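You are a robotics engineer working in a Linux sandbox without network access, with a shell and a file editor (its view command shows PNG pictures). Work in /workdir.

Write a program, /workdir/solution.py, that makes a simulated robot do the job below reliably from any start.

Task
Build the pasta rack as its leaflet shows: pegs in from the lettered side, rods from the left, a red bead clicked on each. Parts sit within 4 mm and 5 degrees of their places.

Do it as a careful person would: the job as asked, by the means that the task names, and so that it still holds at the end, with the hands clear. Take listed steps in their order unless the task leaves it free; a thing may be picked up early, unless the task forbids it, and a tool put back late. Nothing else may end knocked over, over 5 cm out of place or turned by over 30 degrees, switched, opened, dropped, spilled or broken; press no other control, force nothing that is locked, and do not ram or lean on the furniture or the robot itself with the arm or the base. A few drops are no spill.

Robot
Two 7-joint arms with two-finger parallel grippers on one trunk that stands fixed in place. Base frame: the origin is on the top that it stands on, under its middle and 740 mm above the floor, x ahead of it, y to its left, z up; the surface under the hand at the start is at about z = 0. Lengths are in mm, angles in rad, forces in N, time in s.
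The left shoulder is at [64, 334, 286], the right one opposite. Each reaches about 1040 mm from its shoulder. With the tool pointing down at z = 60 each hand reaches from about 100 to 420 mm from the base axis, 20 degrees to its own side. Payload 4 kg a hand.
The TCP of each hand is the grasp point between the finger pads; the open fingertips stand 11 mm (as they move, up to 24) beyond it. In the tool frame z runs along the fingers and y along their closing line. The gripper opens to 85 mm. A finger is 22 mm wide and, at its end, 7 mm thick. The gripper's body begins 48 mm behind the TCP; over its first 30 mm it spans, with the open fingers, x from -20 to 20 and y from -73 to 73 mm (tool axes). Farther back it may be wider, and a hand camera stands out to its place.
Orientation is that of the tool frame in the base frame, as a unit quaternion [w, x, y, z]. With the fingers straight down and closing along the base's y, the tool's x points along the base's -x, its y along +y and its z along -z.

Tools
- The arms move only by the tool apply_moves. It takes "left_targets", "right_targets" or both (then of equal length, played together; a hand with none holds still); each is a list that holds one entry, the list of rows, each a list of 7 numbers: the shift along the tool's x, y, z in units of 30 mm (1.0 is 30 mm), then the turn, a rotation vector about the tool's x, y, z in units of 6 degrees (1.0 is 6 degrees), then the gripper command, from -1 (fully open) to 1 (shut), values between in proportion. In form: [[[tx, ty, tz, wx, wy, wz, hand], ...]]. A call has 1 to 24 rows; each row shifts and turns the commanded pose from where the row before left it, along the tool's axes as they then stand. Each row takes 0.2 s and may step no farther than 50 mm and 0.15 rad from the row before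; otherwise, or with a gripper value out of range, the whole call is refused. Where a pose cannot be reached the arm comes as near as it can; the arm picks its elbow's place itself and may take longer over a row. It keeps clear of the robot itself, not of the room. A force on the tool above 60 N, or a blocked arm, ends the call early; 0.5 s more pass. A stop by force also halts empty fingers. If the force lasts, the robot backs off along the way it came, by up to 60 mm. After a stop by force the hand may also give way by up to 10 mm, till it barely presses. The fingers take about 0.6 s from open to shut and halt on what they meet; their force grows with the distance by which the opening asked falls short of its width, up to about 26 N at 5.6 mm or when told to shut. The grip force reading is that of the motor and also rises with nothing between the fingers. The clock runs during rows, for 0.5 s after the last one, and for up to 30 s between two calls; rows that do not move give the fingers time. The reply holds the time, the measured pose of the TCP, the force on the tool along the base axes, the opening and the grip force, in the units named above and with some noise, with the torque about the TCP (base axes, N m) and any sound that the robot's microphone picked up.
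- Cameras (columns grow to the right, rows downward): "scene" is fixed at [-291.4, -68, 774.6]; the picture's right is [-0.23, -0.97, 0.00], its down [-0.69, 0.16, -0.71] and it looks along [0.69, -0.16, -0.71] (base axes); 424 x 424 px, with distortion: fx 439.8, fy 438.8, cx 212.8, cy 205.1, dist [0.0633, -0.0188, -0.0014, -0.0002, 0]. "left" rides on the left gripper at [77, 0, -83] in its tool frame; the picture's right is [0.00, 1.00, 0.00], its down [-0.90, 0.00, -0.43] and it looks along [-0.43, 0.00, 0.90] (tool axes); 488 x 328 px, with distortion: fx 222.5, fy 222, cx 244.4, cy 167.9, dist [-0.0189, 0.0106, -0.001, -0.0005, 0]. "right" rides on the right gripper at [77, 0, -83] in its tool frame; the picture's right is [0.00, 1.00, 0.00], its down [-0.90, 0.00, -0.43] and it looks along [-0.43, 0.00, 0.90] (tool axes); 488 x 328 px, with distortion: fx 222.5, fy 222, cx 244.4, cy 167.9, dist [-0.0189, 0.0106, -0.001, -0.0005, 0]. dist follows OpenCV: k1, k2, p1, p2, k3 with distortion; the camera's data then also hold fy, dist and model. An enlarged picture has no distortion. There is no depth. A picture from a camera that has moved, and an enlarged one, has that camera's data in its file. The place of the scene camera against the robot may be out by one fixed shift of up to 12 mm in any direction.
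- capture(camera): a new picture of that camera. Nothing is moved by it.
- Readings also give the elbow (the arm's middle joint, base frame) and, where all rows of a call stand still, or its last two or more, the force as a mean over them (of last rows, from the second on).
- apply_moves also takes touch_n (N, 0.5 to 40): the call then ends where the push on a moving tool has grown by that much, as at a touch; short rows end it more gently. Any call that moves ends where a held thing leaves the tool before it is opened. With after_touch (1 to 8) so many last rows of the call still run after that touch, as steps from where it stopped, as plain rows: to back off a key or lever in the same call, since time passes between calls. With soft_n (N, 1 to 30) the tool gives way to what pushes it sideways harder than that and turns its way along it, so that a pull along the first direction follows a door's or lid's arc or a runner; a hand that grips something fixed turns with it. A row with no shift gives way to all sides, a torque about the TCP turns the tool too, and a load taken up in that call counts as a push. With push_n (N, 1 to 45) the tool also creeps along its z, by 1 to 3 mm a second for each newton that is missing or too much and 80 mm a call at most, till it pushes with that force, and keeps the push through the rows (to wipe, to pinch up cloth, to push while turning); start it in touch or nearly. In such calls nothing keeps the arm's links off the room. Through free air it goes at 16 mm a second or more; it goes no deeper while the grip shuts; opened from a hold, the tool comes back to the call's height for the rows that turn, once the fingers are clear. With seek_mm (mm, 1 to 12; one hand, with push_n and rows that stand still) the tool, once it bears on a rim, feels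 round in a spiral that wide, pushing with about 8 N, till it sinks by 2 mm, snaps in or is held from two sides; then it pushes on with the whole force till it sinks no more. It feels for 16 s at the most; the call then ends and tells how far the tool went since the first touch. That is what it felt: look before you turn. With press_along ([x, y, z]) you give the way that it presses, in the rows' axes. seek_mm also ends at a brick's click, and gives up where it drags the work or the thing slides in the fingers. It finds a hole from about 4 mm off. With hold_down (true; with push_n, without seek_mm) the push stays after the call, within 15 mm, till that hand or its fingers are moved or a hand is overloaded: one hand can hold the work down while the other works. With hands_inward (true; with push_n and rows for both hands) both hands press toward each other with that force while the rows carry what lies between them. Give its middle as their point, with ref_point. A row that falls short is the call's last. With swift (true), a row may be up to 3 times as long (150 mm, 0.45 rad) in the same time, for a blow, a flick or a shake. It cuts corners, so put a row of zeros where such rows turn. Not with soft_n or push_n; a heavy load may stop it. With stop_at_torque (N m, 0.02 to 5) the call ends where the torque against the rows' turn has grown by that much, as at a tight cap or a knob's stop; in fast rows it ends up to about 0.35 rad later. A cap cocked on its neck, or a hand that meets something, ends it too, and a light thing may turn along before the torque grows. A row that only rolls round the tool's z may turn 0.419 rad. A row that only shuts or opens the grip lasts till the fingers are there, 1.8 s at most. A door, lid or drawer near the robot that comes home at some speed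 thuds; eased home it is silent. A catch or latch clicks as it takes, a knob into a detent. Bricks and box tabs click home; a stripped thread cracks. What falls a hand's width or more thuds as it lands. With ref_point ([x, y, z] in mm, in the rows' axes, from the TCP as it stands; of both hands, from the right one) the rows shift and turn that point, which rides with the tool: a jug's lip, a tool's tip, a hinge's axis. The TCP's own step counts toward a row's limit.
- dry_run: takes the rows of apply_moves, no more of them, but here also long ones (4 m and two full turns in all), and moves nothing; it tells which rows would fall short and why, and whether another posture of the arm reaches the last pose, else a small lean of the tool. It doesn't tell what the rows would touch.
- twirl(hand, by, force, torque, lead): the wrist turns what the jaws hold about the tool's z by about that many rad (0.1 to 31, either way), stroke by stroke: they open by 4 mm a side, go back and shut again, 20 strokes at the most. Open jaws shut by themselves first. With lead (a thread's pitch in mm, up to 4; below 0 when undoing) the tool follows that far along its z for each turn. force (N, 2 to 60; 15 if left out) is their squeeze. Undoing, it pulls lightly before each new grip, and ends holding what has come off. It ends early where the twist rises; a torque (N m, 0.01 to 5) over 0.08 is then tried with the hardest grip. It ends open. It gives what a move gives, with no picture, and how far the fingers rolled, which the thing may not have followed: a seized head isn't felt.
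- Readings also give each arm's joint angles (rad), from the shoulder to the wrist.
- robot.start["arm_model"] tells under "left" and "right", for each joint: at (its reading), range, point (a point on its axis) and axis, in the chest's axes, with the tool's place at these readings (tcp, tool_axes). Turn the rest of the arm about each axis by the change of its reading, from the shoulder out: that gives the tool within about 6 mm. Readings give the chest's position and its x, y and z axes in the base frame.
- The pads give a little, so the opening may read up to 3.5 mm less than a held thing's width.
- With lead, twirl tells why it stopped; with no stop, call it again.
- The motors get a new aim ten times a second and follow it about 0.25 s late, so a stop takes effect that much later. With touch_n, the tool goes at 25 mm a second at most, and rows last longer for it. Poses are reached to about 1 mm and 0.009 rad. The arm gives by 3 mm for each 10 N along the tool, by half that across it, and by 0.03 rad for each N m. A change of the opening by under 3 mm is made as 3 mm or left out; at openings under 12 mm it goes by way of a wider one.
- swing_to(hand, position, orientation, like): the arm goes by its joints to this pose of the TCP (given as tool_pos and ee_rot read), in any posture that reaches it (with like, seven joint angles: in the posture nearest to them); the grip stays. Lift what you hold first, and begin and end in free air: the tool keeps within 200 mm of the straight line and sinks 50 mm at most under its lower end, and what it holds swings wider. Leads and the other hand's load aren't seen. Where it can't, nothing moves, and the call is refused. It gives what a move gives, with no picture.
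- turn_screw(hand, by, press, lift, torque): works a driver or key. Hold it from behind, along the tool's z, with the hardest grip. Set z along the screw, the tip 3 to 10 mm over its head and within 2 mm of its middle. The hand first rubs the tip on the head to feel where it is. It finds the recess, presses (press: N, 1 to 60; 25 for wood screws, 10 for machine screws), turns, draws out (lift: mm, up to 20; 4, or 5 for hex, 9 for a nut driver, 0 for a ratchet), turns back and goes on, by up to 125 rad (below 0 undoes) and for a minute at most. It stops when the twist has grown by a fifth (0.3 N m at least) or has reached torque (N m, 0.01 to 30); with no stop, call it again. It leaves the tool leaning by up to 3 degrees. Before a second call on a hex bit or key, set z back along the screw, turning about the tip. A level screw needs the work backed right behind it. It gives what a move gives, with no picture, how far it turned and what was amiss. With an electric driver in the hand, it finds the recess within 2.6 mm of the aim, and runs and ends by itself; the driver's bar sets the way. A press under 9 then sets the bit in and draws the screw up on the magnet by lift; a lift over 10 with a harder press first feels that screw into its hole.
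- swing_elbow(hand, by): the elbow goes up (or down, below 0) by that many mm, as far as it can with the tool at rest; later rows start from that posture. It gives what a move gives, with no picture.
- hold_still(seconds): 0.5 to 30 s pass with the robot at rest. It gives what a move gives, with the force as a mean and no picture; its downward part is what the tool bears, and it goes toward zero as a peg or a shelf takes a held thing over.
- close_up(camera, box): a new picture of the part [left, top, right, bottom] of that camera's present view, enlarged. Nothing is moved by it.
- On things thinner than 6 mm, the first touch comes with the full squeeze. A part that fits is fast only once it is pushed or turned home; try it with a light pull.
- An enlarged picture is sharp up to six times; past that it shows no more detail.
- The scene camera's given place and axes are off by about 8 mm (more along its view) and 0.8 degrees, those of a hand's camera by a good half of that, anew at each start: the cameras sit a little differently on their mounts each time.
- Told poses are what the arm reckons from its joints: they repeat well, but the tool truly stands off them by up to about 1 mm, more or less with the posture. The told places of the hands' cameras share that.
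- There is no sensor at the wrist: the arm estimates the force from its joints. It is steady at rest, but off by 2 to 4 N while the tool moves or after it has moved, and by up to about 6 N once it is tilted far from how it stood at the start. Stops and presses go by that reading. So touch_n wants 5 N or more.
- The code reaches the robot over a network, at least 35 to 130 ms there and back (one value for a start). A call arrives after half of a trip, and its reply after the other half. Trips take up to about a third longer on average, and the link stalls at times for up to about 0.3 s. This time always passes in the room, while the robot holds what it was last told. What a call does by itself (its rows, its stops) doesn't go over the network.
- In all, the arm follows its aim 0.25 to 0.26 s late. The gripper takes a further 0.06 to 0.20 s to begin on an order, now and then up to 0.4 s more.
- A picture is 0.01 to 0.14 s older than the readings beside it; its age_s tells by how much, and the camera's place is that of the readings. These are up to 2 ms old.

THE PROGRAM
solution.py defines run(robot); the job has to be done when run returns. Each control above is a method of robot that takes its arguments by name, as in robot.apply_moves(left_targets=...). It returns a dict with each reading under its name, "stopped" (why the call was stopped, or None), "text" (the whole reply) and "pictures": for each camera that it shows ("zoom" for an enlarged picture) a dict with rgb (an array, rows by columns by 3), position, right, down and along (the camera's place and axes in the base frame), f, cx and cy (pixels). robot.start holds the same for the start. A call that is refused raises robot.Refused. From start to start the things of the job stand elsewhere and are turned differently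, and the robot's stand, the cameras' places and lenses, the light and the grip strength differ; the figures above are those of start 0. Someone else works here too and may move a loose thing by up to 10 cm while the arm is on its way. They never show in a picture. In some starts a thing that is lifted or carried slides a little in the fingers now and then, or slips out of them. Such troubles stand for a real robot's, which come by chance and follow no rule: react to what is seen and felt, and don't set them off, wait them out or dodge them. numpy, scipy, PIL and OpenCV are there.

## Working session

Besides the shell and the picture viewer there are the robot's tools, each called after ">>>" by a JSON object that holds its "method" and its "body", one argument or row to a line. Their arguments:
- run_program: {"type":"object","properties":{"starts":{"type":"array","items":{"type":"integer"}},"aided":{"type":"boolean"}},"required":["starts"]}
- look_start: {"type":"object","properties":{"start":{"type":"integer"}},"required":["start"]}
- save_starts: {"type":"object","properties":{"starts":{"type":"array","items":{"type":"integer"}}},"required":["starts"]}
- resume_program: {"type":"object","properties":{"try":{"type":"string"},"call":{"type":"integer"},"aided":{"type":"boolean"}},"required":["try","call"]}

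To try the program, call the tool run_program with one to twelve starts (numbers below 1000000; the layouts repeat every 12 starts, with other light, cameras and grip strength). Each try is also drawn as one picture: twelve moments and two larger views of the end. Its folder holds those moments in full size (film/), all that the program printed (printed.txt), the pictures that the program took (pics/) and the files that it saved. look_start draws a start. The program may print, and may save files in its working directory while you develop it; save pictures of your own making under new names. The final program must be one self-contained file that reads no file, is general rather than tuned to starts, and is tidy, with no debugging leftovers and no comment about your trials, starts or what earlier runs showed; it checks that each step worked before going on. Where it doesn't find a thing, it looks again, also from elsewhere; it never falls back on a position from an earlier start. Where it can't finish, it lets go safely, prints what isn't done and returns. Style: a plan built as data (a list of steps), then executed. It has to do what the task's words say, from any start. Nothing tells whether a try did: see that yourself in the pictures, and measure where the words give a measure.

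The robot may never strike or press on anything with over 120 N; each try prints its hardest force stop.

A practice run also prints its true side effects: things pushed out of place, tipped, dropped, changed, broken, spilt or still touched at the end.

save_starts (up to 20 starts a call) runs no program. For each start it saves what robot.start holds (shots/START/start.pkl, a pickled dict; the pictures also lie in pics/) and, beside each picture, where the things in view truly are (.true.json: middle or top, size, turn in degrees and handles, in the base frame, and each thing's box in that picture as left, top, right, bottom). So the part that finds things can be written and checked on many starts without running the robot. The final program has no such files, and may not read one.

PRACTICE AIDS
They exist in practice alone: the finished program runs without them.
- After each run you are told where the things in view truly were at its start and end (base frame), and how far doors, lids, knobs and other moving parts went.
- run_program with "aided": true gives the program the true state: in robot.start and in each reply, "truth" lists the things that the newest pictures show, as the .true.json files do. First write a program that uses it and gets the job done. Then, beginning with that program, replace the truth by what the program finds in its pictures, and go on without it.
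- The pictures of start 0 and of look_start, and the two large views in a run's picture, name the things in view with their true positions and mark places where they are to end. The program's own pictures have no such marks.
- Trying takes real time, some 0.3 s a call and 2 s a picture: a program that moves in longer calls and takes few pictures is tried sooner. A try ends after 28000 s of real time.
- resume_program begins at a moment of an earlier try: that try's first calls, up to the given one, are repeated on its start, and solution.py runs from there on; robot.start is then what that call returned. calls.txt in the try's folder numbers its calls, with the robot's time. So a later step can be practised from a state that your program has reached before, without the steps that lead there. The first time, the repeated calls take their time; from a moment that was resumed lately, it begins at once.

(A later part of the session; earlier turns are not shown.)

```bash
cd /workdir; cat src/g_chart.py src/h_work.py
```

```text
# ------------------------------------------------------------------ charting the table

CELL, CORNER, CHART = 3.0, np.array([-420.0, -1080.0]), (528, 720)
PLOTS = CORNER + CELL * (4 * np.stack(np.indices(np.array(CHART) // 4), -1) + 1.5)


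def off_colour(rgb):
    """For each pixel, how surely it shows wood or red, and how surely anything but the blue table."""
    rgb = cv2.GaussianBlur(rgb.astype(np.float32), (0, 0), 0.7)
    red, green, blue = np.log(rgb + 8).transpose(2, 0, 1)
    table = blue - red > min(0.1, np.percentile(blue - red, 90))
    nearby = [cv2.blur(part * table, (61, 61)) for part in (blue - red, np.float32(1))]
    tint = (nearby[0] + 0.02 * np.median((blue - red)[table])) / (nearby[1] + 0.02)
    glare = np.clip((rgb[..., 0] - 235) / 12, 0, 1) * np.clip((red - blue) / 0.05 + 0.5, 0, 1)
    warm = np.maximum(np.clip((tint - 0.2 - (blue - red)) / 0.4, 0, 1), glare)
    pale = np.clip((np.median((green - red)[table]) - 0.08 - (green - red)) / 0.15, 0, 1)
    return np.dstack([warm, np.maximum(warm, pale)]).astype(np.float32)


def screening(things):
    """Those of the things that are tall enough to hide parts of the table."""
    return [thing for thing in things if thing.middle[2] > 60]


def regard(view, z, screens):
    """Where each plot, at height z, lies in a view, and how well it shows there past the robot and the screens."""
    points = np.dstack([PLOTS, np.full(PLOTS.shape[:2], z)])
    seen, eye = carry(inv(view.camera), points), view.camera[:3, 3]
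    uv = view.pixels(seen)
    shows = view.inside(uv)
    shows[shows] = ~view.hides(seen[shows], 3) & ~behind_boxes(eye, points[shows], boxes_of(screens), 3)
    distance = np.linalg.norm(seen, axis=-1)
    return uv, cv2.erode(shows.astype(np.uint8), np.ones((3, 3))) * ((eye[2] - z) / distance) ** 2 * (500 / distance) ** 2


def layer(views, z, screens=()):
    """Maps of the plane at height z: the two shares of off colour, and how well each cell was seen."""
    total, weight = np.zeros((*CHART, 2), np.float32), np.zeros(CHART, np.float32)
    for view in views:
        uv, worth = (cv2.resize(a.astype(np.float32), CHART[::-1], interpolation=how)
                     for a, how in zip(regard(view, z, screens), (cv2.INTER_LINEAR, cv2.INTER_NEAREST)))
        total += cv2.remap(off_colour(view.rgb), uv, None, cv2.INTER_LINEAR) * worth[..., None]
        weight += worth
    return total / (weight[..., None] + 1e-6), weight


def table_sides(views):
    """The four sides of as much of the table as was seen, as (outward normal, offset); the robot's side comes first."""
    shares, weight = layer(views, 0)
    table = cv2.morphologyEx(((shares[..., 1] < 0.4) & (weight > 0)).astype(np.uint8), cv2.MORPH_OPEN, np.ones((9, 9)))
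    _, labels, stats, _ = cv2.connectedComponentsWithStats(table)
    table = (table > 0) & (stats[:, cv2.CC_STAT_AREA] > 2000)[labels]
    beyond = cv2.dilate(((shares[..., 1] > 0.6) & (weight > 0)).astype(np.uint8), np.ones((7, 7))) > 0
    cells, rim = (CORNER + CELL * np.argwhere(mask) for mask in (table, table & beyond))

    def sides(angle):
        normals = turn(Z, angle)[:2, :2].T
        normals = np.vstack([normals, -normals])
        return normals, np.percentile(cells[::17] @ normals.T, 99.8, axis=0)

    def agreement(angle):
        normals, offsets = sides(angle)
        return np.exp(-((rim @ normals.T - offsets) / 15) ** 2).sum()

    normals, offsets = sides(max(np.arange(0, 90, 0.5), key=agreement))
    across = np.argmin(offsets[:2] + offsets[2:])
    near = across if normals[across, 0] < 0 else across + 2
    return [(np.r_[normals[k % 4], 0], offsets[k % 4] + 3) for k in range(near, near + 4)]


# ------------------------------------------------------------------ finding things in the charts

Lie = namedtuple("Lie", "T z period handicap")
LYING = facing((0, 0, 0), X, Z)
LIES = {"leaflet": [Lie(pose(), 10, 360, -0.4)], "foot": [Lie(pose(), 16, 180, 0)], "rest": [Lie(pose(), 7, 180, -0.1)],
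        "rod": [Lie(shift(z=18.5) @ LYING, 18.5, 360, 0), Lie(shift(z=10) @ turn(Y, ROD_DIP) @ LYING, 8, 360, 0.04)],
        "bar": [Lie(pose(), 40, 180, 0), Lie(shift(z=BAR_SIDE) @ LYING, 26, 180, 0.1)],
        "post": [Lie(shift(z=9) @ LYING, 16, 180, 0), Lie(shift(z=15) @ turn(X, 90) @ LYING, 28, 180, 0.1)],
        "bead": [Lie(pose(), 16, 1, 0), Lie(shift(z=11) @ LYING, 11, 360, 0.08)],
        "peg": [Lie(shift(z=8) @ LYING, 8, 360, -0.1)]}


def section(thing, z, points):
    """Which of the points on the table lie under the thing's section at height z."""
    points = carry(inv(thing.T), np.concatenate([points, np.full((*points.shape[:-1], 1), z)], -1))
    if thing.shape.rounds:
        return np.any([(np.linalg.norm(points[..., :2], axis=-1) < radius) & (points[..., 2] > low) & (points[..., 2] < high)
                       for radius, low, high in thing.shape.rounds], 0)
    return np.any([(np.abs(points - centre) < half).all(-1) for centre, half in thing.shape.boxes], 0)


def blot(chart, thing, margin, value):
    """Fills a chart's cells that lie under a thing's lower parts."""
    signs = np.array(list(itertools.product((-1, 1), repeat=3)))
    for centre, half in thing.shape.boxes:
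        points = carry(thing.T, centre + (half + margin) * signs)
        if points[:, 2].min() < 60:
            cv2.fillConvexPoly(chart, cv2.convexHull(np.round((points[:, :2] - CORNER) / CELL).astype(np.int32)[:, ::-1].copy()), value)


def hints(kind, lie, shares, count):
    """The likeliest poses of a thing that lies like that: its section is filled, and some views show bare table round it."""
    rest = moved(lie.T, -Thing(kind, lie.T).middle * (1, 1, 0))
    radius = np.linalg.norm(carry(rest, corners(SHAPES[kind]))[:, :2], axis=1).max()
    reach = int(radius / CELL) + 6
    inside = section(Thing(kind, rest), lie.z, CELL / 3 * (np.stack(np.indices((6 * reach + 3,) * 2), -1) - 3 * reach - 1))
    away = cv2.distanceTransform((~inside).astype(np.uint8), cv2.DIST_L2, 3) * CELL / 3
    ring = (away > 3) & (away < 12)
    patterns = [cv2.blur((mask / mask.sum()).astype(np.float32), (3, 3)) * 9 for mask in (inside, ring)]
    charts = 2 * shares, -np.clip(1.6 * shares - 0.6, 0, 1)
    best, yaws = np.full(CHART, -9, np.float32), np.zeros(CHART)
    for yaw in np.arange(0, lie.period, min(300 / radius, 15)):
        warp = cv2.getRotationMatrix2D((3 * reach + 1,) * 2, yaw, 1)
        score = sum(cv2.filter2D(chart, -1, cv2.warpAffine(pattern, warp, pattern.shape)[1::3, 1::3].copy())
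                    for chart, pattern in zip(charts, patterns)) - 1
        yaws[score > best], best = yaw, np.maximum(score, best)
    found = []
    while len(found) < count and best.max() > 0.2 + lie.handicap:
        cell = np.unravel_index(best.argmax(), CHART)
        found.append((best[cell], on_table(*(CORNER + CELL * np.array(cell)), yaws[cell]) @ rest))
        best[cell] = -9
        blot(best, Thing(kind, found[-1][1]), 10, -9)
    return found


def best_views(views, thing, count):
    """The views that show most of a thing's outline, and show it largest."""
    def worth(view):
        seen = carry(view.of(thing.T), thing.shape.outline(inv(view.of(thing.T))[:3, 3])[0][::4])
        shows = view.inside(view.pixels(seen), 4) & ~view.hides(seen)
        return (shows.sum() / max(len(shows), 1)) ** 2 * view.f[0] / np.linalg.norm(view.camera[:3, 3] - thing.middle)
    return sorted(views, key=worth)[::-1][:count]


def sights_of(thing, loose, views, things):
    """The sights of a thing at a loose pose, with the other things in the way."""
    return [Sight(view, thing.shape, lambda view=view: view.of(loose.T),
                  [(t.shape, lambda T=view.of(t.T): T, -0.3) for t in things if t is not thing]) for view in views]


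def overlap(a, b):
    """How deep two things reach into each other."""
    balls = filling_balls((a, a.T))
    return -min(box_gaps(box, balls[:, :3], balls[:, 3]).min() for box in placed_boxes(b.shape, b.T))


def candidates(kind, count, views, known, sides):
    """Things of a kind that the views may show beside the known ones, each with a mark for how well it fits them."""
    found, cells = [], CORNER + CELL * np.stack(np.indices(CHART), -1)
    table = np.all([cells @ normal[:2] < offset - 12 for normal, offset in sides], 0)
    for lie in LIES[kind]:
        shares, weight = layer(views, lie.z, screening(known))
        shares = np.where((weight > 0) & table, shares[..., int(kind == "leaflet")], 0.35).astype(np.float32)
        for thing in known:
            if {kind, thing.kind} != {"rod", "rest"}:
                blot(shares, thing, 3, 0.1)
            if thing.kind == "leaflet":
                blot(shares, Thing("leaflet", thing.T @ shift(y=100)), 3, 0.1)
        for score, T in hints(kind, lie, shares, count + 3):
            thing = Thing(kind, T)
            chosen, pivot = best_views(views, thing, 4), pose(thing.middle)
            for yaw in (0, 180)[:1 + (lie.period == 360)]:
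                loose = Loose(pivot @ turn(Z, yaw) @ inv(pivot) @ T, (8, 8, 0, 0, 0, 20 if kind == "bead" else 4), pivot)
                result = fit(sights_of(thing, loose, chosen, known), [loose], (9, 6, 4, 2.5, 1.5))
                if result.count >= 20:
                    found.append((score + (result.support + result.weakest) / 2 - lie.handicap, Thing(kind, loose.T), score, result))
    return found


Tell = namedtuple("Tell", "flip grain level patches")
TELLS = {"foot": Tell(turn(Z, 180), 4, 0.22, [((0, -40, PLATE), 55 * X, 16 * Y)]),
         "post": Tell(shift(z=POST_LENGTH) @ turn(X, 180), 7, 0.36, [((0, side * 15, POST_HOLE), side * 9 * Z, 6.5 * X) for side in (-1, 1)]),
         "bar": Tell(shift(z=BAR_HEIGHT) @ turn(X, 180), 11, 0.42, [((side * BAR_SIDE, 0, BAR_HOLE_Z), side * 98 * Y, 5 * Z) for side in (-1, 1)]),
         "bead": Tell(shift(z=BEAD_LENGTH) @ turn(X, 180), 9, 0.38, [((0, 0, 0), 6 * Y, 6 * X)])}


def darkness(view, thing, T, things):
    """How dark a thing's holes or letters are in a view, for each patch that would show them if it lay at T."""
    found, tell = [], TELLS[thing.kind]
    for centre, a, b in tell.patches:
        shares = np.stack(np.meshgrid(*(np.linspace(-1, 1, 2 * int(np.linalg.norm(v)) + 1) for v in (a, b))), -1).reshape(-1, 2)
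        points, eye = carry(T, centre + shares @ (a, b)), view.camera[:3, 3]
        seen, slant = carry(inv(view.camera), points), unit(eye - points.mean(0)) @ T[:3, :3] @ unit(np.cross(a, b))
        if slant > 0.35 and slant * tell.grain * view.f[0] > 3 * abs(seen[:, 2].mean()):
            shows = view.inside(view.pixels(seen)) & ~view.hides(seen)
            shows &= ~behind_boxes(eye, points, boxes_of(t for t in things if t is not thing), 1)
            if shows.mean() > 0.5 and shows[np.abs(shares).max(1) < 0.5].mean() > 0.7:
                low, high = np.percentile(sample(view.rgb, view.pixels(seen[shows]))[:, 0], (5, 75))
                found.append(1 - low / (high + 1))
    return found


# ------------------------------------------------------------------ handling the parts

ON_TABLE = (4, 4, 0, 0, 0, 3)
IN_HAND, SLID, SWUNG = (1.2, 0.5, 1.2, 0.5, 0.5, 0.5), (12, 0.5, 12, 0.5, 1, 0.5), (2, 0.5, 2, 0.5, 10, 0.5)
SWINGS = [side * angle for angle in (3, 7, 12, 20, 30, 42, 55, 70, 90) for side in (-1, 1)]
RING = [(0, 0)] + [tuple(radius * circle(1)[k, :2]) for radius, every in ((7, 4), (15, 2)) for k in range(0, 20, every)]
Search = namedtuple("Search", "leeway shifts")
ACROSS = Search((15, 15, 0, 0, 0, 5), [(x, y, 0) for x, y in RING])
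LENGTHWISE = Search((0, 0, 15, 0, 0, 0), [(0, 0, z) for z in (0, -7, 7, -15, 15)])


class Worker:
    """Takes, measures, sets down and fits parts."""

    def __init__(self, rig):
        self.rig, self.planner = rig, Planner(rig)
        self.pinch, self.grasped, self.taken, self.in_hand, self.alarms = {}, {}, {}, None, []

    def screens(self, view, thing):
        """What may stand between a camera and a thing."""
        held = {entry[0]: (hand, entry[1]) for hand, entry in self.rig.load.items() if entry}
        screens = []
        for t in self.rig.things:
            T = self.rig.sighted(held[t][0]) @ held[t][1] if t in held else t.T
            if t is not thing and np.linalg.norm(T[:3, 3] - thing.T[:3, 3]) < 450 and t.kind in SHAPES:
                screens.append((t.shape, lambda T=T: view.of(T), 1.5 if t in held else -0.3))
        return screens

    def measure(self, view, thing, leeway=ON_TABLE, seat=None, pivot=np.zeros(3), search=ACROSS):
        """Refines where a thing is from a picture, and tells whether it was seen there; None if too little of it could show.

        A thing on the table slides about; one with a seat sways about a point of that.
        """
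        anchor, pivot = (thing.T, pose(thing.middle)) if seat is None else (seat, seat @ pose(pivot))
        start, screens = untwist(inv(pivot) @ thing.T @ inv(anchor) @ pivot), self.screens(view, thing)

        def sights(loose):
            return [Sight(view, thing.shape, lambda: view.of(loose.T), screens)]

        guesses = [(0, Loose(anchor, leeway, pivot, start))]
        shown = len(sights(guesses[0][1])[0].outline()[0])
        if shown < 20:
            note("hidden", (thing.kind, shown))
            return None
        if shown > 60 or thing.kind in ("peg", "bead"):
            guesses += [(0.08, Loose(anchor, np.maximum(leeway, search.leeway), pivot, start + (*by, 0, 0, 0))) for by in search.shifts]
        loose, result = best_fit(sights, guesses, 0.8)
        note("measure", thing.kind, sights(loose)[0], loose, result)
        if result.good:
            thing.T = loose.T
        return bool(result.good)

    def measure_held(self, hand, close_view=None):
        """Refines how the hand holds its load, which may have slid or swung between the pads; tells whether it has kept still."""
        rig, pinch, H = self.rig, self.pinch[hand], self.grasped[hand]
        thing = rig.load[hand][0]
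        thing.T = rig.sighted(hand) @ rig.load[hand][1]
        views = [close_view] if close_view else []

        def sights(loose):
            return [Sight(view, thing.shape, lambda view=view: view.of_held(loose.T), self.screens(view, thing)) for view in views]

        if views:
            loose, result = best_fit(sights, [(0, Loose(H, IN_HAND, pinch))])
        if not views or result.weakest < 0.7 or loose.strain > 1:
            views.append(rig.look(hand, carry(thing.T, corners(thing.shape))))
            guesses = [(0, Loose(H, IN_HAND, pinch))] + [(0.07, Loose(H, SLID, pinch, (x, 0, z, 0, 0, 0))) for x, z in RING]
            guesses += [(0.07, Loose(H, SWUNG, pinch, (0, 0, 0, 0, angle, 0))) for angle in SWINGS]
            loose, result = best_fit(sights, guesses, 0.94)
        note("held", thing.kind, sights(loose)[-1], loose, result)
        if not result.good:
            raise Trouble("the %s can't be made out in the fingers" % thing.kind)
        rig.load[hand] = thing, loose.T
        if loose.leeway.max() > 9:
            self.grasped[hand] = loose.T
        return loose.leeway.max() < 9 and loose.strain < 2

    def mind_ground(self, hand, place, radius=130):
        """Looks for anything unknown on the table round a place, and marks it as an obstacle."""
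        rig, view = self.rig, self.rig.look(hand)
        points = np.array([(*(place[:2] + step), 8) for step in itertools.product(np.arange(-radius, radius, 4), repeat=2)])
        points = points[np.all([points @ normal < offset - 25 for normal, offset in rig.edges], 0)]
        seen, held = carry(inv(view.camera), points), {entry[0]: rig.sighted(h) @ entry[1] for h, entry in rig.load.items() if entry}
        boxes = [box for t in rig.things for box in placed_boxes(t.shape, held.get(t, t.T), 25 if t.kind == "leaflet" else 9)]
        uv = view.pixels(seen)
        odd = view.inside(uv, 5) & (sample(off_colour(view.rgb), uv)[:, 0] > 0.7) & (sample(view.rgb, uv) @ (1.0, 0, -1.0) > 22)
        odd = points[odd & ~view.hides(seen, 4) & ~behind_boxes(view.camera[:3, 3], points, boxes)]
        for alarm in self.alarms:
            odd = odd[~behind_boxes(alarm.T[:3, 3] + 1e5 * Z, odd, boxes_of([alarm]))]
        note("ground", (len(odd), odd.mean(0).round() if len(odd) else ""))
        if len(odd) > 12:
            shape = Shape()
            for cell in np.unique(np.round(odd[:, :2] / 30) * 30, axis=0):
                shape.bulk((*cell, 22), (40, 40, 44))
            self.alarms.append(Thing("unknown", pose(), shape))
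            rig.things.append(self.alarms[-1])
            raise Trouble("something unknown lies in the hand's way")

    def close(self, hand, thing, grasp):
        """Shuts the fingers on a thing, which centres it between them."""
        held = inv(self.rig.sighted(hand)) @ thing.T
        pinch = shift(z=tip_reach(grasp.width) - 9)
        off = untwist(inv(pinch) @ held @ grasp.G @ pinch)
        held = pinch @ twist(off * (1, 0, 1, 0, 1, 0)) @ inv(pinch) @ inv(grasp.G)
        opening = self.rig.grip(hand, 0)
        note("grip", self.rig, hand)
        if abs(opening - grasp.width) > 4:
            raise Trouble("the fingers did not get hold of the %s" % thing.kind)
        self.rig.load[hand], self.pinch[hand], self.grasped[hand] = (thing, held), pinch, held

    def take(self, thing, way, T, grasp):
        rig, hand = self.rig, way.hand
        thing.T, self.taken[hand], self.in_hand = T, (0, way, T, grasp), thing
        rig.grip(hand, grasp.width + GAPE)
        rig.travel(way)
        rig.call("hold_still", seconds=0.5)
        view = rig.look(hand, carry(thing.T, corners(thing.shape)))
        if not self.measure(view, thing):
            raise Trouble("the %s is not where it was" % thing.kind)
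        self.mind_ground(hand, (thing.T @ grasp.G)[:3, 3])
        at = rig.trimmed(hand, thing.T @ grasp.G)
        back = unit(way.poses[0][:3, 3] - way.poses[1][:3, 3])
        rig.slide(hand, moved(at, 45 * back), step=20)
        if rig.slide(hand, at, step=5, touch_n=12):
            rig.slide(hand, moved(at, 60 * back))
            raise Trouble("the fingers met something on their way to the %s" % thing.kind)
        self.close(hand, thing, grasp)
        rig.slide(hand, moved(at, 12 * Z), step=6)
        rig.slide(hand, moved(at, 70 * Z), step=15)
        note("lifted", rig, hand)
        self.measure_held(hand)

    def release(self, hand, opening, back):
        rig = self.rig
        thing, H = rig.load[hand]
        thing.T = rig.sighted(hand) @ H
        rig.grip(hand, opening)
        rig.load[hand] = None
        rig.slide(hand, moved(rig.aim[hand], back), step=12)

    def put(self, hand, spot, grasp):
        """Sets the hand's load down; if that has slid so far that the fingers would touch first, as it was taken."""
        rig = self.rig
        thing, H = rig.load[hand]
        way = (self.planner.put_way(hand, thing, spot, grasp._replace(G=inv(H)), rig.things)
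               or self.planner.put_way(hand, thing, spot, grasp, rig.things))
        if not way:
            raise Trouble("no way to set the %s down" % thing.kind)
        rig.travel(way)
        self.mind_ground(hand, Thing(thing.kind, spot).middle, 180)
        if not rig.slide(hand, moved(way.poses[1], 8 * Z), step=5, touch_n=10):
            rig.slide(hand, moved(way.poses[1], -0.5 * Z), step=2, touch_n=8)
        note("put", rig, hand)
        self.release(hand, grasp.width + GAPE, 70 * Z)
        thing.T = spot
        if not self.measure(rig.look(hand, carry(thing.T, corners(thing.shape))), thing):
            raise Trouble("the %s has not stayed where it was put" % thing.kind)
        self.in_hand = None

    def move(self, thing, detour):
        pick, T, grasp, spot = detour
        note("move", (thing.kind, pick.hand, grasp.tilt, thing.middle.round(), Thing(thing.kind, spot).middle.round()))
        self.take(thing, pick, T, grasp)
        self.put(pick.hand, spot, grasp)

    def withdraw(self, hand):
        """Takes a hand a little way out from among the things, by the clearest of a few straight moves."""
        rig, now = self.rig, self.rig.tool(hand)
        space = rig.space(hand, load=rig.load[hand], partner=rig.body(other(hand)))
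        ways = [moved(now, 60 * unit(up * Z - back * now[:3, 2])) for up, back in ((1, 0), (1, 1), (0, 1))]
        room = [space.tool_clearance([glide(now, T, share) for share in (0.15, 0.3, 0.6, 1)]).clip(None, 20).sum() for T in ways]
        if space.tool_clearance([now])[0] < 20:
            rig.slide(hand, ways[np.argmax(room)], step=5, touch_n=15)
```

```bash
cd /workdir; cat src/i_survey.py
```

```text
# ------------------------------------------------------------------ surveying the table

STOCK = ({"leaflet": 1}, {"foot": 1}, {"rod": 5}, {"rest": 1}, {"bar": 2, "post": 2}, {"bead": 5}, {"peg": 2})
SURE, LIKELY, BACK = 1.25, 0.85, 480.0


def slab(height):
    """Stands for whatever may be on the table, as long as that isn't known."""
    return Thing("slab", pose(), Shape().bulk((1190, 0, height / 2), (2000, 4000, height)))


def unlike(views):
    """A rating of camera poses that is the worse the more they are turned like those of the views."""
    return lambda axes, along: sum(5 * np.exp((axes * view.camera[:3, :3]).sum((1, 2)) - 3) for view in views) + 0 * along[:, 0]


class Surveyor:
    """Looks round, finds the things on the table and learns how the cameras sit."""

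    def __init__(self, rig):
        self.rig, self.sights, self.foot_places = rig, [], []

    @property
    def known(self):
        return [thing for thing in self.rig.things if thing.kind in SHAPES]

    def missing(self, kinds):
        counts = {kind: count - sum(thing.kind == kind for thing in self.rig.things) for kind, count in kinds.items()}
        return {kind: count for kind, count in counts.items() if count > 0}

    def bound(self, views, doubt):
        """Takes all sides of the table but the robot's own for walls, which can't be where the arms are."""
        rig, sides = self.rig, table_sides(views)
        balls = np.vstack([rig.body(hand) for hand in HANDS] + [arm.column for arm in rig.arms.values()])
        rig.edges = sides
        rig.walls = [(normal, max(offset - doubt, (balls[:, :3] @ normal + balls[:, 3]).max() + 14)) for normal, offset in sides[1:]]
        rig.walls.append((-X, BACK))

    def peer(self, points, distances, hands=HANDS, **options):
        """A view of the points from the free hand that is best placed for it, or None."""
        rig = self.rig
        for hand in sorted(hands, key=lambda hand: np.linalg.norm(points.mean(0) - rig.arms[hand].shoulder - 200 * X)):
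            try:
                if hand not in rig.busy and rig.watch(hand, points, distances, **options):
                    return rig.look(hand, points if len(points) > 1 else None, 40)
            except Trouble as trouble:
                note("peer %s" % trouble, rig, hand)
        return None

    def look_round(self, views, wanted=True, rough=()):
        """Adds views from above till the wanted plots on the table have each shown in two of them."""
        rig, tried, tall = self.rig, np.zeros(PLOTS.shape[:2], bool), screening(self.known)
        near = np.min([np.linalg.norm(PLOTS - arm.shoulder[:2], axis=-1) for arm in rig.arms.values()], 0)
        wanted = wanted & (near > 70) & (near < 900) & (np.linalg.norm(PLOTS + (20, 0), axis=-1) > 85)
        for thing in self.known:
            wanted &= ~section(thing, 10, PLOTS)
        cover = sum(np.minimum(regard(view, 10, tall)[1], 0.5) for view in views)
        for _ in range(16):
            table = np.all([PLOTS @ normal[:2] < offset - 20 for normal, offset in rig.edges], 0)
            lack = np.clip(0.85 - cover, 0, 1) * (wanted & table & ~tried)
            lack = cv2.GaussianBlur(lack * (1 + 0.2 * rig.random.random(lack.shape)), (0, 0), 7) * (lack > 0)
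            if lack.max() < 0.1:
                break
            spot = PLOTS[np.unravel_index(lack.argmax(), lack.shape)]
            tried |= np.linalg.norm(PLOTS - spot, axis=-1) < 110
            view = self.peer(np.array([(*spot, 10)]), (470, 560), slopes=(89, 75, 62), dislike=lambda axes, along: 6 + 6 * along[:, 2])
            if view:
                views.append(view)
                cover = cover + np.minimum(regard(view, 10, tall)[1], 0.5)
                if rough:
                    self.bound(views + rough, 30)

    def pick_out(self, kinds, views):
        """The things of these kinds, so many of each, that fit the views best and lie clear of each other; with their marks."""
        found = [entry for kind, count in kinds.items() for entry in candidates(kind, count, views, self.known, self.rig.edges)]
        chosen = {}
        for mark, thing, score, result in sorted(found, key=lambda entry: -entry[0]):
            wanted = sum(t.kind == thing.kind for t in chosen) < kinds[thing.kind]
            if wanted and mark > LIKELY and all(overlap(thing, t) < 6 for t in [*chosen, *self.known]):
                note("cand", thing, mark, score, (result, mark > SURE))
                chosen[thing] = mark
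        return chosen

    def look_over(self, thing, views, dislike=lambda axes, along: 0, **options):
        """Adds a close view of a thing, from another side than in the close views so far."""
        earlier = unlike([view for view in views if view.subject is not None and np.linalg.norm(view.subject - thing.middle) < 30
                          and view.hand in options.get("hands", HANDS)])
        view = self.peer(carry(thing.T, corners(thing.shape)), (280, 350, 440), **options,
                         dislike=lambda axes, along: earlier(axes, along) + dislike(axes, along))
        if view:
            view.subject = thing.middle
            views.append(view)
        return view

    def orient(self, thing, views):
        """Settles which way round a thing lies, by its holes or letters, and notes whether the views leave any doubt."""
        poses, boxes = (thing.T, thing.T @ TELLS[thing.kind].flip), boxes_of(t for t in self.known if t is not thing)
        patches = [(carry(T, centre), T[:3, :3] @ unit(np.cross(a, b))) for T in poses for centre, a, b in TELLS[thing.kind].patches]

        def dislike(axes, along):
            return np.min([6 + 6 * along @ normal + 6 * behind_boxes(centre, thing.middle - 300 * along, boxes, 3) for centre, normal in patches], 0)

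        for looks_left in (3, 2, 1, 0):
            marks = [[mark for view in views for mark in darkness(view, thing, T, self.known)] for T in poses]
            note("orient " + thing.kind, [np.round(m, 2) for m in marks])
            lead = np.subtract(*(np.median(found) - TELLS[thing.kind].level if found else 0 for found in marks))
            if abs(lead) > 0.12 or not looks_left:
                break
            view = self.look_over(thing, views, dislike, slopes=(35, 50, 70, 89))
            if view:
                loose = Loose(thing.T, ON_TABLE, pose(thing.middle))
                if fit(sights_of(thing, loose, [view], self.known), [loose]).good:
                    poses = loose.T, loose.T @ TELLS[thing.kind].flip
        thing.T, thing.sure = poses[int(lead < 0)], abs(lead) > 0.12

    def take_stock(self, views, groups=STOCK):
        """Adds what is missing to the known things, as far as the views and some closer ones show it; tells whether that was all."""
        for kinds in groups:
            for looks_left in (2, 1, 0):
                found = self.pick_out(self.missing(kinds), views)
                sure = [thing for thing, mark in found.items() if mark > (SURE if looks_left else SURE - 0.15)]
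                self.rig.things += sure
                for thing in sure:
                    if thing.kind in TELLS:
                        self.orient(thing, views)
                if not looks_left or not [thing for thing in found if thing not in sure and self.look_over(thing, views, slopes=(60, 75, 89))]:
                    break
        return not any(self.missing(kinds) for kinds in groups)

    def views_of(self, thing):
        """Views of a thing, one after another: from where the hands are, and then from elsewhere."""
        rig, points, views = self.rig, carry(thing.T, corners(thing.shape)), []
        for hand in sorted(HANDS, key=lambda hand: np.linalg.norm(rig.eye(hand) - thing.middle)):
            shows = rig.would_see(hand, carry(inv(rig.tool(hand)), points), rig.opening(hand), rig.load[hand])
            if shows.mean() > 0.45 and np.linalg.norm(rig.eye(hand) - thing.middle) < 480:
                yield rig.look(hand, points, 25)
        while len(views) < 3 and self.look_over(thing, views, slopes=(35, 50, 65, 80)):
            yield views[-1]

    def recount(self, place, loose):
        """Looks afresh, round a place and then ever wider, for what is missing and what of the loose things has moved."""
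        views = []
        for radius in (170, 450, 3000):
            self.look_round(views, np.linalg.norm(PLOTS - place[:2], axis=-1) < radius)
            for thing in [thing for thing in loose if thing in self.rig.things]:
                at = Loose(thing.T, ON_TABLE, pose(thing.middle))
                sights = [sight for sight in sights_of(thing, at, best_views(views, thing, 3), self.known) if len(sight.outline()[0]) > 40]
                result = sights and fit(sights, [at])
                if sights and result.count >= 20 and not result.good:
                    note("gone " + thing.kind, (thing.middle, result))
                    self.rig.things.remove(thing)
            if self.take_stock(views):
                break

    def find_rack(self, foot, parts):
        """Looks afresh for the foot, which has been moved with the parts on it."""
        views = []
        self.look_round(views, np.linalg.norm(PLOTS - foot.middle[:2], axis=-1) < 260)
        found = candidates("foot", 1, views, [thing for thing in self.known if thing not in parts], self.rig.edges)
        mark, seen, *_ = max(found, key=lambda entry: entry[0], default=(0, None))
        if mark < LIKELY:
            raise Trouble("the foot is not to be found")
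        note("cand", seen, mark, _[0], (_[1], True))
        change = min((seen.T, seen.T @ turn(Z, 180)), key=lambda T: apart(T, foot.T)[1]) @ inv(foot.T)
        for part in parts:
            part.T = change @ part.T

    def lock_on(self, foot, loose, view):
        """The foot's sight in a view, paired with its edges wherever near they show, however the camera sits; or None."""
        if len(sights_of(foot, loose, [view], self.known)[0].outline()[0]) < 100:
            return None
        pivot = pose(foot.middle, view.camera[:3, :3])
        own, result = best_fit(lambda own: sights_of(foot, own, [view], self.known),
                               [(0, Loose(foot.T, (15, 15, 15, 1, 1, 1), pivot, (x, y, 0, 0, 0, 0))) for x, y in RING], 0.8)
        sight, = sights_of(foot, own, [view], self.known)
        sight.match(1.5)
        sight.place = lambda: view.of(loose.T)
        return sight if result.good else None

    def calibrate(self, foot, views, more):
        """Fits the cameras' mounts and the foot's place together, to the views and so many close ones from each hand."""
        rig, loose = self.rig, Loose(foot.T, (15, 15, 0.3, 0.1, 0.1, 4))
        self.foot_places.append(loose)
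        looses, fresh = [*self.foot_places, *rig.mounts.values()], list(views)
        for hand in sorted(HANDS, key=lambda hand: np.linalg.norm(rig.arms[hand].shoulder - foot.middle)):
            for _ in range(more):
                fresh.append(self.look_over(foot, views, hands=(hand,)))
                self.sights += filter(None, (self.lock_on(foot, loose, view) for view in fresh if view))
                for reach in (40, 15, 5) * bool(self.sights):
                    adjust(self.sights, looses, reach)
                foot.T, fresh = loose.T, []
        if not all(sum(sight.view.hand == hand for sight in self.sights) > 1 for hand in HANDS):
            raise Trouble("the foot does not show well enough in both hands' cameras")
        for reach in (8, 4, 2):
            result = adjust(self.sights, looses + [sight.view.slack for sight in self.sights], reach)
        foot.T = loose.T
        note("calibrated", foot, self.sights, rig.mounts, result)

    def survey(self):
        """The first look at the table, with all that is on it still unknown."""
        rig, self.sights, self.foot_places = self.rig, [], []
        first = [rig.view(picture, camera) for camera, picture in rig.robot.start["pictures"].items()]
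        views, scene = [view for view in first if view.hand], [view for view in first if not view.hand]
        self.bound(first, 30)
        rig.play({hand: rig.rows(hand, [moved(rig.aim[hand], max(350 - rig.aim[hand][2, 3], 0) * Z)], 30, 4) for hand in HANDS})
        rig.things = [slab(275)]
        self.look_round(views, rough=scene)
        self.bound(views + scene, 5)
        for kinds in STOCK[:2]:
            rig.things += self.pick_out(kinds, views)
        if self.missing({**STOCK[0], **STOCK[1]}):
            raise Trouble("the foot or the leaflet is not to be seen")
        _, leaflet, foot = rig.things
        rig.things = [slab(70), leaflet, foot]
        self.calibrate(foot, views, 4)
        self.orient(foot, views)
        rig.things.remove(leaflet)
        rig.things += self.pick_out(STOCK[0], views) or [leaflet]
        if not self.take_stock(views):
            self.look_round(views)
            self.take_stock(views)
        rig.things = self.known
```

```bash
cd /workdir; cat src/j_fit.py
```

```text
# ------------------------------------------------------------------ fitting the parts

NUDGES = ((0, 0), (0, 0), (2, 0), (-2, 0), (0, 1.3), (0, -1.3), (3.5, 0), (-3.5, 0))
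FOOT_STAYS = (2, 2, 0, 0, 0, 1)
POST_SWAYS = (0.5, 0.5, 0.5, 0.8, 0.8, 1)
BAR_SWAYS = (3, 3, 0.8, 0.7, 0.7, 1.2)
SEATED = {"post": (0.5, 0.5, 1.5, 0.8, 0.8, 1), "peg": (0.8, 0.8, 2, 1, 1, 0), "bar": BAR_SWAYS,
          "rod": (1, 1, 3, 0.6, 1.2, 0), "bead": (1, 1, 2, 1, 1, 0)}
ROD_SAG = (52, 56, 88, 94, 116, 122), (0, -1.8, -1.8, 0, 0, 1.8)
ROD_STRAYS = (3, 3, 3, 0.5, 1.2, 0.5)


class Fitter:
    """Brings a held part into its seat on the rack."""

    def __init__(self, worker):
        self.worker, self.rig, self.planner = worker, worker.rig, worker.planner
        self.rack = {}
        self.seats = {step.name: step.seat for step in FITTINGS}

    def seat(self, step):
        """Where a part belongs, going by where its mates were last seen."""
        mates = [self.rack[name].T for name in step.mates]
        nominal = self.rack["foot"].T @ step.seat
        if step.kind == "bar":
            return mates[0] @ shift(z=POST_LENGTH - BAR_SINK)
        if step.kind in ("rod", "bead"):
            left, right = (self.hole(step, side + " cross bar")[:3, 3] for side in HANDS)
            hole, x = (left, -SOCKET_X) if step.kind == "rod" else (right, SOCKET_X)
            return facing(hole, right - left, nominal[:3, 0]) @ shift(z=step.seat[0, 3] - x + BAR_SIDE)
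        return nominal

    def goal(self, step, hand, short=0.0):
        """The tool's pose that holds the part so far short of its seat."""
        return self.seat(step) @ pose(-step.way * short) @ inv(self.rig.load[hand][1])

    def short(self, step, hand):
        """How far the held part is from its seat, along its way in."""
        return -(inv(self.seat(step)) @ self.rig.sighted(hand) @ self.rig.load[hand][1])[:3, 3] @ step.way

    def approach(self, step, hand, grasp):
        """Brings a held part before its seat, spun as little as may be from what was planned."""
        rig, (part, H) = self.rig, self.rig.load[hand]
        choices = [(spin, inv(H @ spin)) for spin in sorted(alike(step.kind, pose()), key=lambda spin: -spin[0, 0])]
        if np.less(apart(inv(H), grasp.G), (3, 4)).all():
            choices.insert(1, (pose(), grasp.G))
        for spin, G in choices:
            way = self.planner.fit_way(step, hand, grasp._replace(G=G), self.seat(step), rig.things, list(self.rack.values()), rig.fixed(hand))
            if way:
                break
        else:
            raise Trouble("no way to the seat of the %s" % step.name)
        rig.load[hand], self.worker.grasped[hand] = (part, H @ spin), self.worker.grasped[hand] @ spin
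        rig.travel(way)
        if step.kind == "peg":
            self.worker.mind_ground(hand, way.poses[0][:3, 3])
        return way

    def eye_socket(self, step, hand):
        """Holds the part before its socket and measures both."""
        rig, foot = self.rig, self.rack["foot"]
        rig.slide(hand, self.goal(step, hand, step.depth + STANDOFF[step.kind]), step=10)
        view = rig.look(hand, carry(foot.T, [(step.seat[0, 3] + x, y, z) for x in (-30, 30) for y in (-50, 35) for z in (18, 80)]))
        if not self.worker.measure(view, foot, FOOT_STAYS):
            raise Trouble("the foot is not where it was")
        self.worker.measure_held(hand, view)

    def eye_post(self, step, hand):
        """Holds the bar beside the top of its post and measures both."""
        rig, post = self.rig, self.rack[step.mates[0]]
        top = post.T @ shift(z=POST_LENGTH)
        marks = carry(top, [(x, y, z) for x in (-12, 12) for y in (-18, 18) for z in (0, -30)])
        above = self.goal(step, hand, step.depth + 15)
        beside = [moved(above, top[:3, :2] @ (x * np.sign(step.seat[0, 3]), y)) for x in (48, 62) for y in range(-90, 91, 15)]
        rig.slide(hand, max(beside, key=lambda T: rig.would_see(hand, carry(inv(T), marks), rig.opening(hand), rig.load[hand]).sum()
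                            - apart(T, above)[0] / 200), step=15)
        view = rig.look(hand, marks, 20)
        if not self.worker.measure(view, post, POST_SWAYS, self.rack["foot"].T @ self.seats[step.mates[0]]):
            raise Trouble("the %s is not where it was" % step.mates[0])
        self.worker.measure_held(hand)
        rig.slide(hand, self.goal(step, hand, step.depth + 12), step=12)

    def before(self, step, hand, short, nudge):
        """Brings the part's leading end into line, so far short of its seat, but for a nudge across and along the closing line."""
        rig, goal, way = self.rig, self.goal(step, hand, short), self.seat(step)[:3, 2]
        lead = carry(rig.load[hand][1], {"peg": PEG_SHANK, "rod": ROD_SHAFT}.get(step.kind, 0) * Z)
        across = unit(np.cross(way, goal[:3, 1])) if abs(way @ goal[:3, 1]) < 0.7 else goal[:3, 0]
        return rig.settle(hand, moved(goal, nudge[0] * across + nudge[1] * np.cross(across, way)), lead)

    def at_home(self, step, hand):
        """Whether a held bar has gone onto its post, rather than given way in the fingers."""
        self.worker.measure_held(hand)
        return self.short(step, hand) < 4 and apart(self.seat(step), self.rig.sighted(hand) @ self.rig.load[hand][1])[1] < 4

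    def sink(self, step, hand, trail):
        """Lowers a post or bar gently into its seat, and starts afresh where it meets the rim."""
        rig, eye = self.rig, self.eye_socket if step.kind == "post" else self.eye_post
        for nudge in NUDGES:
            eye(step, hand)
            way = self.seat(step)[:3, :3] @ step.way
            start = self.before(step, hand, step.depth + 3, nudge)
            for touch in (9, 14):
                rig.slide(hand, moved(start, way * (step.depth + 7)), step=3, touch_n=touch)
                short = self.short(step, hand)
                note("sink %.1f" % short, rig, hand)
                if not 2 <= short <= step.depth - 4:
                    break
            if short < 2 and (step.kind == "post" or self.at_home(step, hand)):
                return
            rig.slide(hand, moved(start, -way * 9), step=6)
        raise Trouble("the %s does not go in" % step.name)

    def track(self, hand):
        foot = self.rack["foot"]
        return self.see_foot(self.rig.look(hand, carry(foot.T, corners(foot.shape)), 40))

    def see_foot(self, view):
        """Measures the foot in a view; what stands on it is taken to have moved with it."""
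        foot = self.rack["foot"]
        was = foot.T
        seen = self.worker.measure(view, foot, FOOT_STAYS)
        for name, part in self.rack.items():
            followed = foot.T @ inv(was) @ part.T
            strays = [np.linalg.norm(T[:3, 3] - (foot.T @ self.seats.get(name, pose()))[:3, 3]) for T in (followed, part.T)]
            part.T = followed if part is not foot and strays[0] < strays[1] + 1 else part.T
        return seen

    def hole(self, step, name):
        return self.rack[name].T @ shift(-BAR_SIDE, step.seat[1, 3], BAR_HOLE_Z)

    def eye_bar(self, hand, name, more=np.zeros((0, 3))):
        """Measures a cross bar in a picture that also shows some more points."""
        bar = self.rack[name]
        view = self.rig.look(hand, np.vstack([carry(bar.T, corners(bar.shape)), more]), 25)
        if not self.worker.measure(view, bar, BAR_SWAYS, self.rack["foot"].T @ self.seats[name], BAR_HOLE_Z * Z):
            raise Trouble("the %s is not where it was" % name)
        return view

    def mouth(self, step):
        """How far a peg or rod is from its seat when its tip reaches the hole."""
        if step.kind == "peg":
            return step.depth
        return ROD_SHAFT - (inv(self.seat(step)) @ self.hole(step, step.mates[0]))[2, 3]

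    def eye_hole(self, step, hand):
        """Measures what the held peg or rod is to go into."""
        if step.kind == "rod":
            return self.eye_bar(hand, step.mates[0], carry(self.seat(step), [(0, 0, ROD_SHAFT - self.mouth(step) - 50)]))
        if not self.track(hand):
            raise Trouble("the foot is not where it was")

    def eye_rod(self, step, hand, own, avoid):
        """Measures the held rod against its bar, in the hand's own view and from aside with the other hand's camera."""
        rig, helper, name = self.rig, other(hand), step.mates[0]
        bar, hole, (rod, H) = self.rack[name], self.hole(step, name), rig.load[hand]
        rod.T = rig.sighted(hand) @ H
        marks = np.vstack([carry(rod.T, [(0, 0, ROD_SHAFT), (0, 0, ROD_SHAFT - 35)]), carry(bar.T, [(0, y, BAR_HEIGHT) for y in (-105, 105)])])

        def dislike(axes, along):
            x, y, z = (along @ hole[:3, :3]).T
            return 3 * abs(abs(y) - 0.75) + abs(x) + 100 * ((x < -0.55) | (abs(y) < 0.45))

        if not rig.watch(helper, marks, (240, 300), slopes=(30, 40, 55), avoid=avoid, dislike=dislike):
            return
        aside = rig.look(helper, np.vstack([carry(bar.T, corners(bar.shape)), marks]), 25)
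        aside.slack = Loose(pose(), (3, 3, 3, 0.3, 0.3, 0.3))
        sight = Sight(aside, bar.shape, lambda: aside.of(bar.T), self.worker.screens(aside, bar))
        matched, tool = fit([sight], [aside.slack]), rig.sighted(hand)
        note("aside", "bar", sight, aside.slack, matched)

        def sights(loose):
            return [Sight(view, rod.shape, lambda view=view: view.of(tool @ loose.T), self.worker.screens(view, rod)) for view in (own, aside)]

        held, result = best_fit(sights, [(0.02 * abs(pitch), Loose(H, ROD_STRAYS, self.worker.pinch[hand], (0, 0, 0, 0, pitch, 0)))
                                         for pitch in (0, -1.5, 1.5, -3, 3)], 0.8)
        note("own", "rod", sights(held)[0], held, result); note("aside", "rod", sights(held)[1], held, result)
        note("tip shift", carry(inv(hole) @ tool @ held.T, ROD_SHAFT * Z) - carry(inv(hole) @ tool @ H, ROD_SHAFT * Z))
        if matched.good and result.good:
            rig.load[hand], self.worker.grasped[hand] = (rod, held.T), held.T

    def upright(self, step, hand):
        """Measures what a peg or rod is going into, and tells whether that still stands as it should."""
        try:
            self.eye_hole(step, hand)
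        except Trouble:
            return False
        return abs(self.rack[step.mates[0]].T[2, 0]) < np.radians(1.8)

    def advance(self, step, hand, start):
        """Pushes a peg or rod in from 3 mm before its hole, and tells whether it went in or pushed the rack along."""
        way, stride, inside = self.seat(step)[:3, 2], 15, -3
        for _ in range(8):
            start = moved(start, stride * way)
            self.rig.slide(hand, start, step=4, touch_n=10)
            note("pushed", self.rig, hand)
            if not self.upright(step, hand):
                return False
            short = self.short(step, hand)
            note("inside", np.array([inside + stride, self.mouth(step) - short, short]))
            if self.mouth(step) - short < inside + stride - 6.5:
                return False
            if short < 1.5 or stride < 8:
                return short < 4
            inside = self.mouth(step) - short
            stride = min(short, 42 if inside > 18 else 13)
        return False

    def thread(self, step, hand, trail):
        """Feeds a peg or rod into its hole. The rack is too light for the arm to feel a miss, so the camera watches."""
        rig = self.rig
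        for attempt, nudge in enumerate(NUDGES):
            if step.action == "thread" or attempt:
                self.track(hand)
            rig.slide(hand, rig.trimmed(hand, self.goal(step, hand, self.mouth(step) + STANDOFF[step.kind])), step=6, touch_n=10)
            view = self.eye_hole(step, hand)
            as_taken = self.worker.measure_held(hand, view)
            if step.kind == "rod" and (attempt == 1 or not as_taken):
                self.eye_rod(step, hand, view, rig.body(hand, trail[::2]))
            start = self.before(step, hand, self.mouth(step) + 3, nudge)
            if self.advance(step, hand, start):
                return
            rig.slide(hand, moved(start, -9 * self.seat(step)[:3, 2]), step=4)
            self.eye_hole(step, hand)
        raise Trouble("%s does not go into the %s" % (step.name, step.mates[0]))

    def hang(self, step):
        """Reckons with a partly threaded rod's hanging askew in the left bar, and gives the pose of the hole's middle."""
        rod, middle = self.rack[step.name], self.seat(step._replace(seat=self.seats[step.name])) @ shift(z=BAR_SIDE)
        behind = -(inv(middle) @ rod.T)[2, 3]
        rod.T = middle @ turn(Y, np.interp(behind, *ROD_SAG)) @ shift(z=-behind)
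        return middle

    def regrip(self, step):
        """Grips a half threaded rod beyond the left bar."""
        rig, rod = self.rig, self.rack[step.name]
        middle = self.hang(step)
        found = self.planner.feeding(rod, self.seat(step), rig.things)
        if not found:
            raise Trouble("no way to feed %s home" % step.name)
        way, grasp = found
        hand = way.hand
        rig.grip(hand, grasp.width + GAPE)
        rig.travel(way)
        rig.call("hold_still", seconds=0.5)
        view = rig.look(hand, carry(rod.T, [(0, 0, ROD_SHAFT + 10), (0, 0, ROD_SHAFT - 100)]), 25)
        if not self.worker.measure(view, rod, (0, 1, 2, 1, 0, 0), rod.T, carry(inv(rod.T), middle[:3, 3]), LENGTHWISE):
            raise Trouble("%s is not where it was" % step.name)
        at = rig.trimmed(hand, rod.T @ grasp.G)
        rig.slide(hand, moved(at, 25 * Z), step=15)
        if rig.slide(hand, at, step=5, touch_n=10):
            rig.slide(hand, moved(at, 55 * Z))
            raise Trouble("the fingers met something on their way to %s" % step.name)
        self.worker.close(hand, rod, grasp)
        return way, grasp

    def back(self, step, helper, avoid):
        """Sets the helper's shut fingertips against the rod's head, far enough to take up the left post's play."""
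        rig, rod, feed = self.rig, self.rack[step.mates[0]], step._replace(kind="rod", seat=self.seats[step.mates[0]])
        way = self.planner.pressing(helper, rod.T @ shift(z=-ROD_HEAD), rig.things, avoid)
        if not way:
            raise Trouble("no way to hold %s against its bead" % step.mates[0])
        G = inv(rod.T) @ way.poses[1]
        rig.grip(helper, 0)
        rig.travel(way)
        rig.call("hold_still", seconds=0.5)
        self.eye_bar(helper, "left cross bar")
        rod.T = self.seat(feed)
        rod.T = rod.T @ shift(z=max((inv(rod.T) @ self.rack["foot"].T @ feed.seat)[2, 3] + 3, 0.5))
        rig.slide(helper, rig.trimmed(helper, rod.T @ shift(z=-15) @ G), step=10)
        rig.slide(helper, rig.trimmed(helper, rod.T @ G), step=3, touch_n=8)
        note("backed", rig, helper)
        self.eye_bar(helper, "left cross bar")

    def press(self, step, hand):
        """Presses a bead that sits on its rod's tip till it snaps, while the other hand holds its ground; tells whether it did."""
        rig, helper, along = self.rig, other(hand), self.seat(step)[:3, 2]
        ground = rig.tool(helper)[:3, 3]
        for _ in range(14):
            if "snap" in rig.heard or rig.force(hand) @ along > 45 or self.short(step, hand) < -9:
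                break
            yielded = np.clip((ground - rig.tool(helper)[:3, 3]) @ along, -1.2, 1.2)
            rig.play({h: rig.rows(h, [moved(rig.aim[h], along * (sign * 1.5 + yielded))], 5, 2) for h, sign in ((hand, -1), (helper, 1))})
            note("press %.1f" % self.short(step, hand), rig, hand); note("   other", rig, helper)
        snapped = "snap" in rig.heard
        rig.play({h: rig.rows(h, [moved(rig.aim[h], along * (along @ (rig.tool(h) - rig.aim[h])[:3, 3]))], 5, 3) for h in HANDS})
        note("eased %.1f" % self.short(step, hand), rig, hand)
        return snapped

    def click(self, step, hand, trail):
        """Sets a bead on its rod's tip and presses it home against the other hand's fingertips."""
        rig, helper, rod = self.rig, other(hand), self.rack[step.mates[0]]
        as_taken = rig.load[hand][1]
        self.track(hand)
        self.back(step, helper, rig.body(hand, trail[::2]))
        try:
            for nudge in NUDGES:
                rig.slide(hand, self.goal(step, hand, step.depth + STANDOFF["bead"]), step=10)
                self.worker.measure_held(hand, self.eye_bar(hand, "right cross bar"))
                if not np.less(apart(rig.load[hand][1], as_taken), (3, 8)).all():
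                    raise Trouble("%s has shifted in the fingers" % step.name)
                clear = carry(inv(self.seat(step)) @ rod.T, ROD_SHAFT * Z)[2] + 5
                start, rig.heard = self.before(step, hand, clear, nudge), ""
                rig.slide(hand, moved(start, (2 - clear) * self.seat(step)[:3, 2]), step=2, touch_n=6)
                note("set %.1f of %.1f" % (self.short(step, hand), clear - 5), rig, hand)
                if self.short(step, hand) < clear - 14 and self.press(step, hand):
                    return
            raise Trouble("%s does not click home" % step.name)
        finally:
            rig.slide(helper, moved(rig.aim[helper], -35 * rod.T[:3, 2]), step=12)

    def see_part(self, step, view):
        """Measures a fitted part in a view, and tells whether it shows in its seat."""
        part, seat, pivot = self.rack[step.name], self.seat(step), np.zeros(3)
        if step.kind == "bar":
            seat, pivot = self.rack["foot"].T @ step.seat, BAR_HOLE_Z * Z
        if step.kind == "rod" and step.action == "thread":
            pivot = (inv(seat) @ self.hang(step))[:3, 3]
        was, seen = part.T, self.worker.measure(view, part, SEATED[step.kind], seat, pivot)
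        note("seated " + step.name, (seen, untwist(inv(self.seat(step)) @ part.T), untwist(inv(self.rack["foot"].T @ step.seat) @ part.T)))
        if step.kind == "rod" and step.action == "thread":
            part.T = was
        elif step.kind not in ("post", "bar"):
            part.T = seat @ shift(z=np.clip((inv(seat) @ part.T)[2, 3], -2, 2))
        return seen

    def back_out(self, step, hand):
        """Draws a held part clear of its seat, if it is in it; a rod that was being fed goes back halfway."""
        rig, seat = self.rig, self.seat(step)
        clear = ROD_SHAFT - ROD_FIRST if step.action == "feed" else (self.mouth(step) if step.kind == "rod" else step.depth) + 25
        inside = clear - self.short(step, hand)
        if inside > 0 and np.linalg.norm(carry(inv(seat) @ rig.sighted(hand) @ rig.load[hand][1], np.zeros(3))[:2]) < 15:
            rig.slide(hand, moved(rig.aim[hand], -inside * seat[:3, :3] @ step.way), step=4, touch_n=15)
```

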